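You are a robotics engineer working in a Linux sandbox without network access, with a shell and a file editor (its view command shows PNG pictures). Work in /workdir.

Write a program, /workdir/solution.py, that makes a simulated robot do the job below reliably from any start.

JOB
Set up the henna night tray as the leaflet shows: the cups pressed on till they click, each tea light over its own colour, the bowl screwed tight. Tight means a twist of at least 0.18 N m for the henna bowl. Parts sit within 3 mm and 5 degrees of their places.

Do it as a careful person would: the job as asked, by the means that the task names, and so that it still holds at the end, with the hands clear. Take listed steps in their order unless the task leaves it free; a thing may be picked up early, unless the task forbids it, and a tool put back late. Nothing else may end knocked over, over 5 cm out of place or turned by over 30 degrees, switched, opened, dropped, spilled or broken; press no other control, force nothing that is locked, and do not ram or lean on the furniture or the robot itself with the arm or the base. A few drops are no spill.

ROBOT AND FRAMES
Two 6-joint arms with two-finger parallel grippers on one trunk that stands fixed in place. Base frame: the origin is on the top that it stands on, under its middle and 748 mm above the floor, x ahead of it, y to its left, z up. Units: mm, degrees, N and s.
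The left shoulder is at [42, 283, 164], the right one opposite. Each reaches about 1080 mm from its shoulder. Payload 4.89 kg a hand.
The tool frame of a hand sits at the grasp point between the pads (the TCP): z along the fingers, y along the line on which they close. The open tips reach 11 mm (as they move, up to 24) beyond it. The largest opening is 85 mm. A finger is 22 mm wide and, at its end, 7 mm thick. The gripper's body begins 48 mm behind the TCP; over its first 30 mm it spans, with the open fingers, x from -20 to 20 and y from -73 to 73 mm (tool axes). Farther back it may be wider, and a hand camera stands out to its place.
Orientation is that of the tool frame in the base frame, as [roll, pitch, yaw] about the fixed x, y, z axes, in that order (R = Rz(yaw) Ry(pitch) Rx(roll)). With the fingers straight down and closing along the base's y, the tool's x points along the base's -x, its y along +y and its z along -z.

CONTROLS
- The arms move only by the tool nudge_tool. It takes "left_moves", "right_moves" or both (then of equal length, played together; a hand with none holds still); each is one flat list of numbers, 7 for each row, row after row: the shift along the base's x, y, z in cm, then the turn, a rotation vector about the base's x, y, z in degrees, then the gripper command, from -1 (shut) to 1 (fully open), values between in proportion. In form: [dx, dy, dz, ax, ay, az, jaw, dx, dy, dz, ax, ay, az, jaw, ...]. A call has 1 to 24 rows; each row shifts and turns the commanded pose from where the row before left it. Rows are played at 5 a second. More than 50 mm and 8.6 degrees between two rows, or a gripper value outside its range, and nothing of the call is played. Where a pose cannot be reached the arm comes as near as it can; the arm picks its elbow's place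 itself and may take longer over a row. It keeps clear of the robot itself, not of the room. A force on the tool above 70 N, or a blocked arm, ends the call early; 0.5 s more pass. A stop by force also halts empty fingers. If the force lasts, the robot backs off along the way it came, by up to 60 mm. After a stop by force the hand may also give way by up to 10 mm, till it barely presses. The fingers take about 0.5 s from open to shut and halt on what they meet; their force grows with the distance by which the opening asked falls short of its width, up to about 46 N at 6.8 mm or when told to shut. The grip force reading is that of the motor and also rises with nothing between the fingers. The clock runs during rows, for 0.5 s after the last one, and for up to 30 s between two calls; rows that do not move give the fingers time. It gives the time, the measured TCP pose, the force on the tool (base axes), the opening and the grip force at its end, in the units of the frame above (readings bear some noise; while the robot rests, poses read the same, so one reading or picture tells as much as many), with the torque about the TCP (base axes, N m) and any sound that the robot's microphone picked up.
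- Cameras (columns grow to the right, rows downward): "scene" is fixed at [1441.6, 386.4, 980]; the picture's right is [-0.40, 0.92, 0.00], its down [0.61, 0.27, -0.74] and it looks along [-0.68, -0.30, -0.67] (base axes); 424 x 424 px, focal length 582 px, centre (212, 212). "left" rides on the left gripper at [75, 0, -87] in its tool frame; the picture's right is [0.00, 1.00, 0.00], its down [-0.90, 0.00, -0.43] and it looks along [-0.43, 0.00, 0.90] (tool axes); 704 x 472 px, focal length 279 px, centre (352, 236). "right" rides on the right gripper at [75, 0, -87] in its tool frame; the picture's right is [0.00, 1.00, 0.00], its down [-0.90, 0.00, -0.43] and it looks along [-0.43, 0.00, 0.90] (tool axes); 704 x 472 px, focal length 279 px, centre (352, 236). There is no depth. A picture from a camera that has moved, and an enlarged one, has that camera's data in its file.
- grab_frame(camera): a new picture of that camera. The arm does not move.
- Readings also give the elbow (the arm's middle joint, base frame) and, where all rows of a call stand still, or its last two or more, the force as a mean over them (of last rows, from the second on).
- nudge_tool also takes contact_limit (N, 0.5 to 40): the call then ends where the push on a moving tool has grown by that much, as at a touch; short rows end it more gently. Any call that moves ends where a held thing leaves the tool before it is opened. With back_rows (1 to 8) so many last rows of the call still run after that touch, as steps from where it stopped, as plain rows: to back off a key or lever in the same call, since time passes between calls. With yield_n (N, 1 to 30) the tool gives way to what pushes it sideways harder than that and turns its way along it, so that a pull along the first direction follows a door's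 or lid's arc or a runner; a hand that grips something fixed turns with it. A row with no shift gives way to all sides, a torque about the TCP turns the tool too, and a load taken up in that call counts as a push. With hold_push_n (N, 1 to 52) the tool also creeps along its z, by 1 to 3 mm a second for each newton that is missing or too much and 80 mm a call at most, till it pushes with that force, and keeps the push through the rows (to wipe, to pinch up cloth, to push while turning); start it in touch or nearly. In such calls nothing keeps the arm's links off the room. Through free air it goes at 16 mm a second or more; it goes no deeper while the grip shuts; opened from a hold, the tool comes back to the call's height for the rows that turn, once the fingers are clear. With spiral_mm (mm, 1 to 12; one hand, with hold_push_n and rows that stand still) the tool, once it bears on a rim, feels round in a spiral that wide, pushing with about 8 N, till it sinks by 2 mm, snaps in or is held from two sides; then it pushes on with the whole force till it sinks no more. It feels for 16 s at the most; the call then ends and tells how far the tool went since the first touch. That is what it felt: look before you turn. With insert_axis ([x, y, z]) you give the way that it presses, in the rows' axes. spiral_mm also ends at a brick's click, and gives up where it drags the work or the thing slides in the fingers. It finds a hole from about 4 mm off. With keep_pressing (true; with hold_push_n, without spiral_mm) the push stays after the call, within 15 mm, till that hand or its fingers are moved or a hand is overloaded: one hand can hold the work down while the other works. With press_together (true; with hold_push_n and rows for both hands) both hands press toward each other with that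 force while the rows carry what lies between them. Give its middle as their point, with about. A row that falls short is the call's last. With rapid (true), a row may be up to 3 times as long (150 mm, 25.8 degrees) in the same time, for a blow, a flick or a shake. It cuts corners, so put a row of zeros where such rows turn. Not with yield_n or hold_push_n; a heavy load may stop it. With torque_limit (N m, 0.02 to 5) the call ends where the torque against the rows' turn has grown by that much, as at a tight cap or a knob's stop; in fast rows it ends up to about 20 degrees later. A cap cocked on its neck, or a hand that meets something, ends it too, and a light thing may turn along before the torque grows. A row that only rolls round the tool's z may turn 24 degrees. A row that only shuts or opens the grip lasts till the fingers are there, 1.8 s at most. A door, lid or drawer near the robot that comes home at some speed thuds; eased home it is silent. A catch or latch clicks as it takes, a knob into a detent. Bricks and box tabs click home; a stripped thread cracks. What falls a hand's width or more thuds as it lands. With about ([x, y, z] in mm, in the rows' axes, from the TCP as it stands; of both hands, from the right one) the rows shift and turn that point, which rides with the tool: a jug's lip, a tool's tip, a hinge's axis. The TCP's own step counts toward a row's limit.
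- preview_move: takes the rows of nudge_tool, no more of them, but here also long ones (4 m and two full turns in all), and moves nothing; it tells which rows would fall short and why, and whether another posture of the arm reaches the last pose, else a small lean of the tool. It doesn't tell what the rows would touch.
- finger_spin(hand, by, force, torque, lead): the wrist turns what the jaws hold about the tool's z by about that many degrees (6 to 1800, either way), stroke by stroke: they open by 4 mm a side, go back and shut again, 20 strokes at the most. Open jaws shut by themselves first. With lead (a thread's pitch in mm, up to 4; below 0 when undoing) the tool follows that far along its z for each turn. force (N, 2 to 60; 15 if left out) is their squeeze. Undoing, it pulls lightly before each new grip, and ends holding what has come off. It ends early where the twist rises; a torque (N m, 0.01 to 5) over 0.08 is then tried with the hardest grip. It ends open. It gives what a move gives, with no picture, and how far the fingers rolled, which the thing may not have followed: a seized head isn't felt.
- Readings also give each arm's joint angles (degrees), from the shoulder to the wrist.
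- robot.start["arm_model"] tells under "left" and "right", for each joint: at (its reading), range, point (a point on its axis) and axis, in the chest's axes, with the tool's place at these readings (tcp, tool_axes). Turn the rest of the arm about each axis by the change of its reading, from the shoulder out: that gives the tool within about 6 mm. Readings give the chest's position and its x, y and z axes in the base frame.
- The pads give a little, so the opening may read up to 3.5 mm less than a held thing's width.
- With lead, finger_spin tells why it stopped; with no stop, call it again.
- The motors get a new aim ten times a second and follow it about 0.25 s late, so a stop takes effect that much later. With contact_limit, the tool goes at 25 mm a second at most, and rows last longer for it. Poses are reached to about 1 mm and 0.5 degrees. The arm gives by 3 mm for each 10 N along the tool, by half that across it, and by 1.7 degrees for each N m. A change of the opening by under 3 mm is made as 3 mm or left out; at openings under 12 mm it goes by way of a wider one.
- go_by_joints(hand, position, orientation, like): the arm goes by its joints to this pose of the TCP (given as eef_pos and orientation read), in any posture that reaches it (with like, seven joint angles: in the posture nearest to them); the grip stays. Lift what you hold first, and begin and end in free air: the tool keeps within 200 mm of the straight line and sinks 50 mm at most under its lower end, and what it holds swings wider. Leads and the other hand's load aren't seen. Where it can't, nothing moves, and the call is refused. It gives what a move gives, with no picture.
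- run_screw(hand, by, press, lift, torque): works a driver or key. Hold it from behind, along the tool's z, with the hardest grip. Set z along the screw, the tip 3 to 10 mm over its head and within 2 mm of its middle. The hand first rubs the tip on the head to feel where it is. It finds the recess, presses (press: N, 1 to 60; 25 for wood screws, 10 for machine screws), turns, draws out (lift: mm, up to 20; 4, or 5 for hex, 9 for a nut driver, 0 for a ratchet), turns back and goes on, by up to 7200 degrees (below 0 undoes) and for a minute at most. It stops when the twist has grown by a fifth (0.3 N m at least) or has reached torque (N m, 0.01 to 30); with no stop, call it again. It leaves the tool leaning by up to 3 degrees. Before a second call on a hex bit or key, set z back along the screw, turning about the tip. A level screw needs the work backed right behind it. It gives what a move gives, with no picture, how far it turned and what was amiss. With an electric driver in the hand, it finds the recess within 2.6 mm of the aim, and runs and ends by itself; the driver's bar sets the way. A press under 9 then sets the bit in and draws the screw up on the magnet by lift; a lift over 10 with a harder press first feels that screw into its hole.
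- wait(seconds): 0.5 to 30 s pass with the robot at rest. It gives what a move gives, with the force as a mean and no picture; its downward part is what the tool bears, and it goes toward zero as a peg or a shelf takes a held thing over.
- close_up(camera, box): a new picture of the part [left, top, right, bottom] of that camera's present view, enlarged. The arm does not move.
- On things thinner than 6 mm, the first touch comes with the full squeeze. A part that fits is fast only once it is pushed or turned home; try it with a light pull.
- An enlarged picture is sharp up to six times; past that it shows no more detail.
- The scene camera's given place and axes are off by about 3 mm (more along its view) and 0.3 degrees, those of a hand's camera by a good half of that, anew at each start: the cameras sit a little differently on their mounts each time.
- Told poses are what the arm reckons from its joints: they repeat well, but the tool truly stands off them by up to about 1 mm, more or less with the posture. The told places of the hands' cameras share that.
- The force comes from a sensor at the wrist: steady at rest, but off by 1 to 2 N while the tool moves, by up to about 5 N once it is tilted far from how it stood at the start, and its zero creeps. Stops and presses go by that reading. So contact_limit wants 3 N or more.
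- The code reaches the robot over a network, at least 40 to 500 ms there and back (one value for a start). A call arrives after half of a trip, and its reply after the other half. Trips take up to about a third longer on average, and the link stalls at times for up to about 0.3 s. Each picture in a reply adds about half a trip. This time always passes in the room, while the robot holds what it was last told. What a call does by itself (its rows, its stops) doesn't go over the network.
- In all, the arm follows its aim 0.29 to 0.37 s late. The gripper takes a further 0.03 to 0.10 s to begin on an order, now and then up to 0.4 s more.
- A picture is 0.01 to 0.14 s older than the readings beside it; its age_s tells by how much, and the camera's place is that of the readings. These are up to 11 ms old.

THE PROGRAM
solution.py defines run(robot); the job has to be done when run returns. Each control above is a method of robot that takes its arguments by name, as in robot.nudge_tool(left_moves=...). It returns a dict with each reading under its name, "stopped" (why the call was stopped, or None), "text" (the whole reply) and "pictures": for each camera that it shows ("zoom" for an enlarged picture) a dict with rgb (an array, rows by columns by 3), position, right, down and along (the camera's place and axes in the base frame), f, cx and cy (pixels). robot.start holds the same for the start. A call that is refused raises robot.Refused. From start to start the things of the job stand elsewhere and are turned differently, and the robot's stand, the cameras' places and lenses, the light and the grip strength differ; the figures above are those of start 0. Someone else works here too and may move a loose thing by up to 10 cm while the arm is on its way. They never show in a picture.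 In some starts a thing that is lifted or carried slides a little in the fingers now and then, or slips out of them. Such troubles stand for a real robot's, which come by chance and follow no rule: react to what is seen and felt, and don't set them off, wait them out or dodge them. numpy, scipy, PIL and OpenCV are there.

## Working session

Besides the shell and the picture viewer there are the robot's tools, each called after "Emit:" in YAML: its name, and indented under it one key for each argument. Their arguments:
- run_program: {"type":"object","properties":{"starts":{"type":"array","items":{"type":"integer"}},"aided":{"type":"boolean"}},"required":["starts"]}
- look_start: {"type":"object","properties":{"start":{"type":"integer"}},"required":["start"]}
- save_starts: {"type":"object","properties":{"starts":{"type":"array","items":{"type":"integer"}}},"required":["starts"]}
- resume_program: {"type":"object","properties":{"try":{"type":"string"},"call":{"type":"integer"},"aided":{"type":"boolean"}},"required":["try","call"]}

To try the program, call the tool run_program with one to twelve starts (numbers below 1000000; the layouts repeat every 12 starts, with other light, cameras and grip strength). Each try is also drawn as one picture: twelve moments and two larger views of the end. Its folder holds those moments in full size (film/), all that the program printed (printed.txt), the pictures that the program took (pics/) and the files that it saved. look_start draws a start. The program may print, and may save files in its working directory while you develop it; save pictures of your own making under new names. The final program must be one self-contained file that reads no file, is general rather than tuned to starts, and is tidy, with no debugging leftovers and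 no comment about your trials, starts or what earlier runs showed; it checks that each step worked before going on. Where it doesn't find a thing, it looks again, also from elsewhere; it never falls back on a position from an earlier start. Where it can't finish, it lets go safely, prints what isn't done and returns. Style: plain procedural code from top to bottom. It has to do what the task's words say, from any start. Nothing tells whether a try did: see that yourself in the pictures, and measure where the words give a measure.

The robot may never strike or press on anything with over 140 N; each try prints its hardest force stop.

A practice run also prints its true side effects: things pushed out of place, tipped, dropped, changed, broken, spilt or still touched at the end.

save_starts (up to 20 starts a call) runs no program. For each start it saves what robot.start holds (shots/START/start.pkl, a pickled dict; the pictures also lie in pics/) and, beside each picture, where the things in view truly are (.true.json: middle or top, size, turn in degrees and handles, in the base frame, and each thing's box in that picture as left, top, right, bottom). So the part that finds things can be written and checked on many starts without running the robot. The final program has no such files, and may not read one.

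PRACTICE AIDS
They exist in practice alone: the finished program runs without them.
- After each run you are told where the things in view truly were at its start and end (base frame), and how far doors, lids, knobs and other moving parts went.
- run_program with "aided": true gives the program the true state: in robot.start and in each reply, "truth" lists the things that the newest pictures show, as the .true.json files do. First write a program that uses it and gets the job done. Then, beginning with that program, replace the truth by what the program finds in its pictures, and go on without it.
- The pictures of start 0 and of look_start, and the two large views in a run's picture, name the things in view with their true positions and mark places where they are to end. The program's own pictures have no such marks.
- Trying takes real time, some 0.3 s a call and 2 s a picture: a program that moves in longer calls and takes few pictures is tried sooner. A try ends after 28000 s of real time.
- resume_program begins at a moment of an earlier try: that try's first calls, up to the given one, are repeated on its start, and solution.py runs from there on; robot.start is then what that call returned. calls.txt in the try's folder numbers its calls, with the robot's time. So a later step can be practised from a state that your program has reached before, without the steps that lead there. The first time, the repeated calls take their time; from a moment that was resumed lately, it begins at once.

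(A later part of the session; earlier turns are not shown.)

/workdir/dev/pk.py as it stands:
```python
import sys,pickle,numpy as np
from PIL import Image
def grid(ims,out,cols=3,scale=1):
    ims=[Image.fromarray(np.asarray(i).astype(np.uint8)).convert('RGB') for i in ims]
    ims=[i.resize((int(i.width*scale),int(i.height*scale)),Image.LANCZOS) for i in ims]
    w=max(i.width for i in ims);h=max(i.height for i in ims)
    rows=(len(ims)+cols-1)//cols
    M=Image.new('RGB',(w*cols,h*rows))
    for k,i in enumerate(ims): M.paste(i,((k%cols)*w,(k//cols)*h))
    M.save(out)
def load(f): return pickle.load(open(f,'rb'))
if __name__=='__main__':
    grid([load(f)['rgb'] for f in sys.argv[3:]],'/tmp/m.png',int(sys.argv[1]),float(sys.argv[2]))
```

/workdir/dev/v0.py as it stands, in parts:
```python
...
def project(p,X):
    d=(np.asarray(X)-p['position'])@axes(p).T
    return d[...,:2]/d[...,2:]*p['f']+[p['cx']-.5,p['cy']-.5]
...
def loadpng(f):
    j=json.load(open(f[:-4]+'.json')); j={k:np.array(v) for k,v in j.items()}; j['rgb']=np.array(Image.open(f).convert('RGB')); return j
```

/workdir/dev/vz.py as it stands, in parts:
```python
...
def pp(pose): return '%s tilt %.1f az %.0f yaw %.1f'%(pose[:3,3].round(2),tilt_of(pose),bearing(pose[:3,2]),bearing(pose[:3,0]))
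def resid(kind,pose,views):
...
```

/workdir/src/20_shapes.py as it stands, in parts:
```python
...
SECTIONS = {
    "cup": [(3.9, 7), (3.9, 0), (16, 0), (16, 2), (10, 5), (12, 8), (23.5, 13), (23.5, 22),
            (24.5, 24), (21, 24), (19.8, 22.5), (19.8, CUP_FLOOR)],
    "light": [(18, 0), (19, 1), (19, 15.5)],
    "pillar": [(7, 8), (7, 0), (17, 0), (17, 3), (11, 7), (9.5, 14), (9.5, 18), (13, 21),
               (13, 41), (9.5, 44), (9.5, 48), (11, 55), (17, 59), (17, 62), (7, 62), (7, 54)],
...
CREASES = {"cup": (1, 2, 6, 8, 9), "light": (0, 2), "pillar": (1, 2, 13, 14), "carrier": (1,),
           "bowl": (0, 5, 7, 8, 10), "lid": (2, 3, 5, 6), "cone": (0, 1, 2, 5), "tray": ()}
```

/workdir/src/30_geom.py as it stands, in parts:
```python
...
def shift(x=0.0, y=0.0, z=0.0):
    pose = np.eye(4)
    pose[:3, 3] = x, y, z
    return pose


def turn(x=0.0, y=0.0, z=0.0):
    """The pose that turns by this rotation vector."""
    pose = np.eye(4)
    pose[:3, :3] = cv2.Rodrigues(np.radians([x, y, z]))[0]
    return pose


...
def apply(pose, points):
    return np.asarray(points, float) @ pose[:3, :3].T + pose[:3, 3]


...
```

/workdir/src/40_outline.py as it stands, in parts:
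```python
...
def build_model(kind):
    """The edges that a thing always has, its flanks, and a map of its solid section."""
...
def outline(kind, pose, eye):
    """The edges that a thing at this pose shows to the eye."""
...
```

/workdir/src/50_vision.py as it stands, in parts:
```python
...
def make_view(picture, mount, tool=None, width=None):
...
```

View /tmp/m.png

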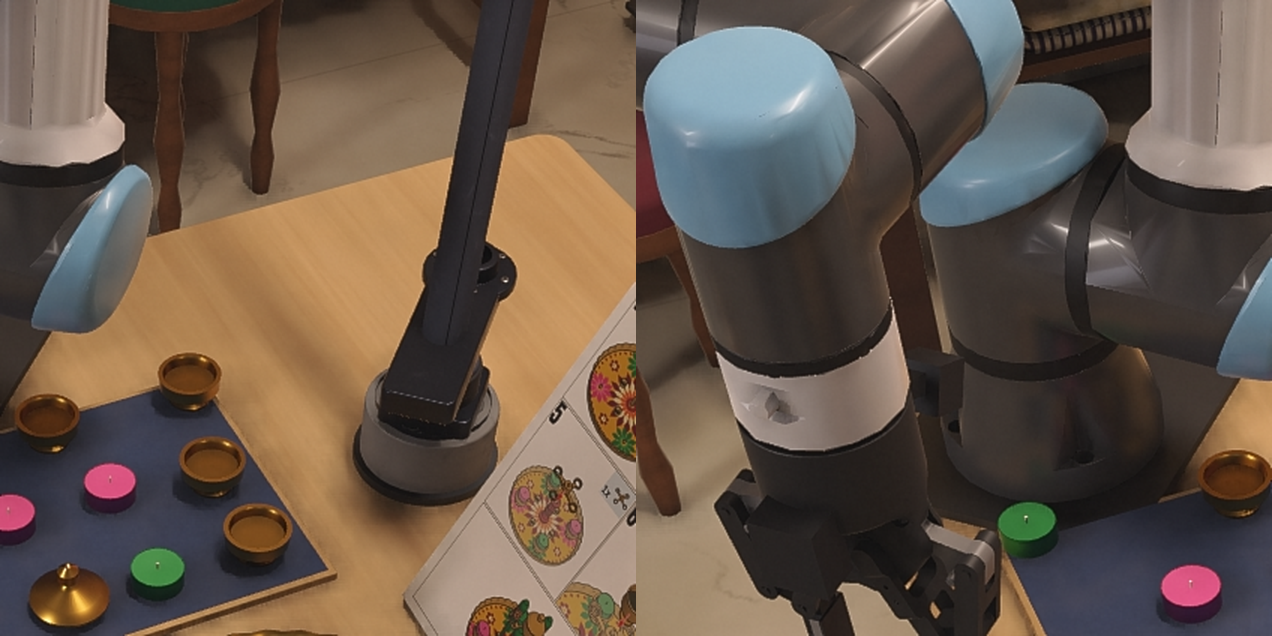

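```bash
cd /workdir; cat > /tmp/a.py <<'E'
from v0 import *
def side(p,base,W,H,res,z0=-20,g=50):
    ax=np.array([0,0,1.]); v=base-p['position']; e=np.cross(v,ax); e/=np.linalg.norm(e); print(e.round(2))
    a,b=np.meshgrid(np.arange(-W,W+1e-6,res),np.arange(H,z0-1e-6,-res))
    uv=project(p,base+a[...,None]*e+b[...,None]*ax).astype(np.float32)
    im=cv2.remap(p['rgb'],uv[...,0],uv[...,1],cv2.INTER_CUBIC); im=(255*(im/255)**.7).astype(np.uint8)
    n=int(round(g/res)); im[::n,::3]=255; im[::3,::n]=255
    return im
ims=[side(load('runs/006_start8/z0.pkl'),np.zeros(3),100,500,1)]
for s in (21,14,23,7,6,13,15): ims.append(side(loadpng(f'shots/{s}/pics/000_scene.png'),np.zeros(3),100,500,1))
grid(ims,'/tmp/m.png',8)
E
./py /tmp/a.py
```

```text
[-0.15  0.99  0.  ]
[-0.15  0.99  0.  ]
[ 0.29  0.96 -0.  ]
[ 0.13  0.99 -0.  ]
[-0.33  0.95  0.  ]
[-0.7   0.71  0.  ]
[-0.6  0.8  0. ]
[-0.41  0.91  0.  ]
```

View /tmp/m.png

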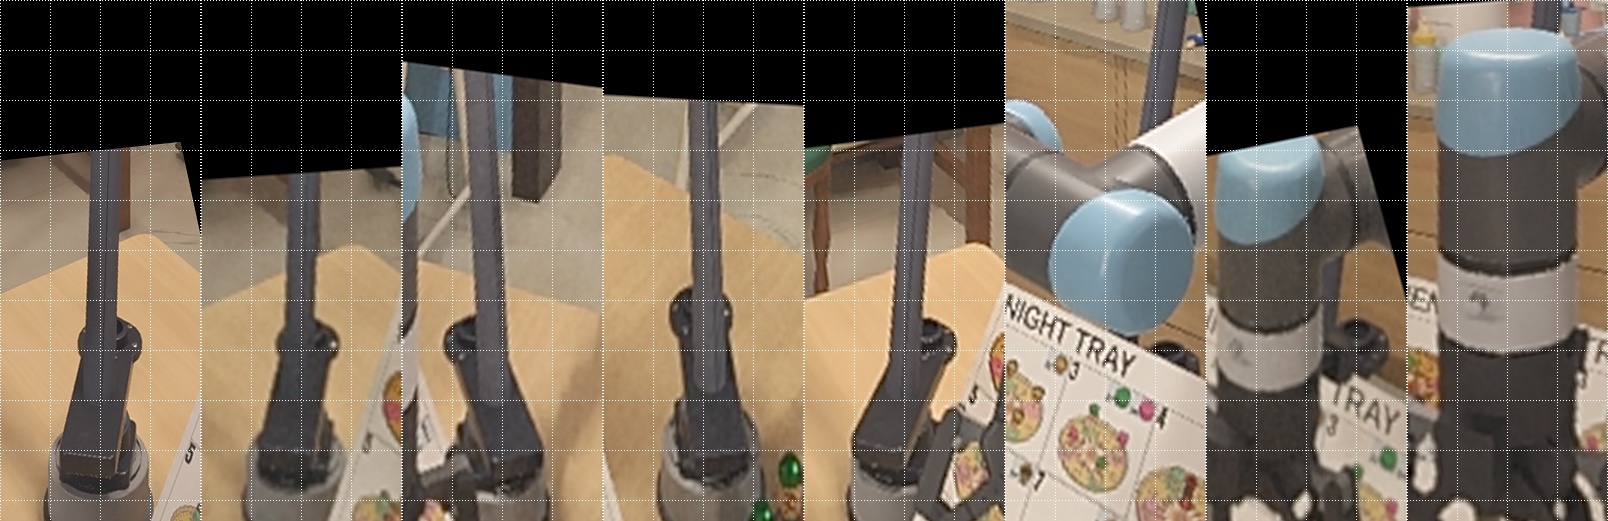

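```bash
cd /workdir; cat > /tmp/a.py <<'E'
from vz import *
from v0 import loadpng
M={'right':shift(-.27,-.59,-2.3)@turn(-.09,.12,-.17),'left':shift(.73,.17,1.2)@turn(-.04,.16,-.11)}
def V(f):
    p=load(f); T=shift(*p['tcp'][0]); T[:3,:3]=p['tcp'][1]; return make_view(p,M[p['hand']],T,p['w'])
SECTIONS['cone']=[(7.1,60),(8.2,70),(8.4,72.6),(8.7,75.2),(10.6,92.8),(10.8,95.4),(11.1,98),(11.5,104),(9.5,113),(5.5,120)]; CREASES['cone']=(1,2,3,4,5,6,9); MODELS['cone']=build_model('cone')
SECTIONS['lid']=[(23.5,0),(23.5,4.5),(28.5,4.5),(28.5,7.5),(20,14),(6,22),(7,31),(1.5,38)];MODELS['lid']=build_model('lid')
def big(v,kind,p,c,half,k):
    q=project(v,apply(p,c)); A=np.array([[k,0,-k*(q[0]-half)],[0,k,-k*(q[1]-half)]]); im=cv2.warpAffine(v['rgb'],A,(int(2*half*k),)*2,flags=cv2.INTER_CUBIC); im=(255*(im/255)**.75).astype(np.uint8)
    for u in project(v,outline(kind,p,v['eye'][:3,3])[:,:3]): cv2.circle(im,tuple((A@np.r_[u,1]).round().astype(int).tolist()),1,(0,255,255),-1)
    return im
ims=[]
b='runs/005_start15/'
v=V(b+'pillar_side1.pkl'); p,s=fit('cone',shift(394,247,1.2),[v],[3,3,.01,.01,.01,1]); print(pp(p),s); ims.append(big(v,'cone',p,(0,0,85),100,3))
v=V(b+'henna cone_in.pkl'); p,s=fit('cone',shift(394,247,1.2),[v],[3,3,.01,.01,.01,1]); print(pp(p),s); resid('cone',p,[v,v]); ims.append(big(v,'cone',p,(0,0,98),120,2.5))
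v=make_view(loadpng('runs/002_start11/pics/013_zoom.png'),np.eye(4))
r=max([fit('cone',shift(99+dx,62+dy,5),[v],[3,3,.01,.01,.01,1]) for dx in range(-20,21,4) for dy in range(-15,16,5)],key=lambda r:r[1]); print(pp(r[0]),r[1]); ims.append(big(v,'cone',r[0],(0,0,85),60,5))
v=make_view(loadpng('runs/002_start11/pics/012_zoom.png'),np.eye(4))
r=max([fit('lid',shift(589+dx,-89+dy,5),[v],[3,3,.01,.01,.01,1]) for dx in range(-20,21,4) for dy in range(-15,16,5)],key=lambda r:r[1]); print(pp(r[0]),r[1]); ims.append(big(v,'lid',r[0],(0,0,12),75,4))
v=V(b+'cup_side0.pkl'); p,s=fit('lid',shift(583,-172,1.2),[v],[3,3,.01,.01,.01,1]); print(pp(p),s); ims.append(big(v,'lid',p,(0,0,12),86,3.5))
v=V('runs/004_start15/lid.pkl'); p,s=fit('lid',shift(583,-172,1.2),[v],[3,3,.01,.01,.01,1]); print(pp(p),s); resid('lid',p,[v]); ims.append(big(v,'lid',p,(0,0,12),170,1.76))
grid(ims,'/tmp/m.png',3,.9)
E
./py /tmp/a.py
```

```text
[393.34 248.95   1.2 ] tilt 0.0 az 149 yaw 0.0 0.6857142857142857
[393.78 247.43   1.2 ] tilt 0.0 az 153 yaw 0.0 0.6066666666666667
    (8.2, 70.0) 24 dr,dz [-0.11  1.11] res 0.15
    (8.4, 72.6) 24 dr,dz [ 0.14 -0.13] res 0.06
    (8.7, 75.2) 26 dr,dz [0.03 0.07] res 0.13
    (10.6, 92.8) 16 dr,dz [-0.32  0.1 ] res 0.24
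    (10.8, 95.4) 28 dr,dz [-0.14  0.28] res 0.15
    (11.1, 98.0) 28 dr,dz [0.31 0.74] res 0.15
[85.3  68.11  5.  ] tilt 0.0 az 157 yaw 0.0 0.6988636363636364
[585.34 -86.14   5.  ] tilt 0.0 az 69 yaw 0.0 0.6559139784946236
[ 581.99 -172.42    1.2 ] tilt 0.0 az -63 yaw -0.0 0.671957671957672
[ 582.63 -172.2     1.2 ] tilt 0.0 az -172 yaw -0.0 0.8160919540229885
    (28.5, 4.5) 37 dr,dz [-0.09  0.79] res 0.08
    (28.5, 7.5) 90 dr,dz [ 0.05 -0.03] res 0.02
    (7.0, 31.0) 15 dr,dz [-0.13  0.22] res 0.18
```

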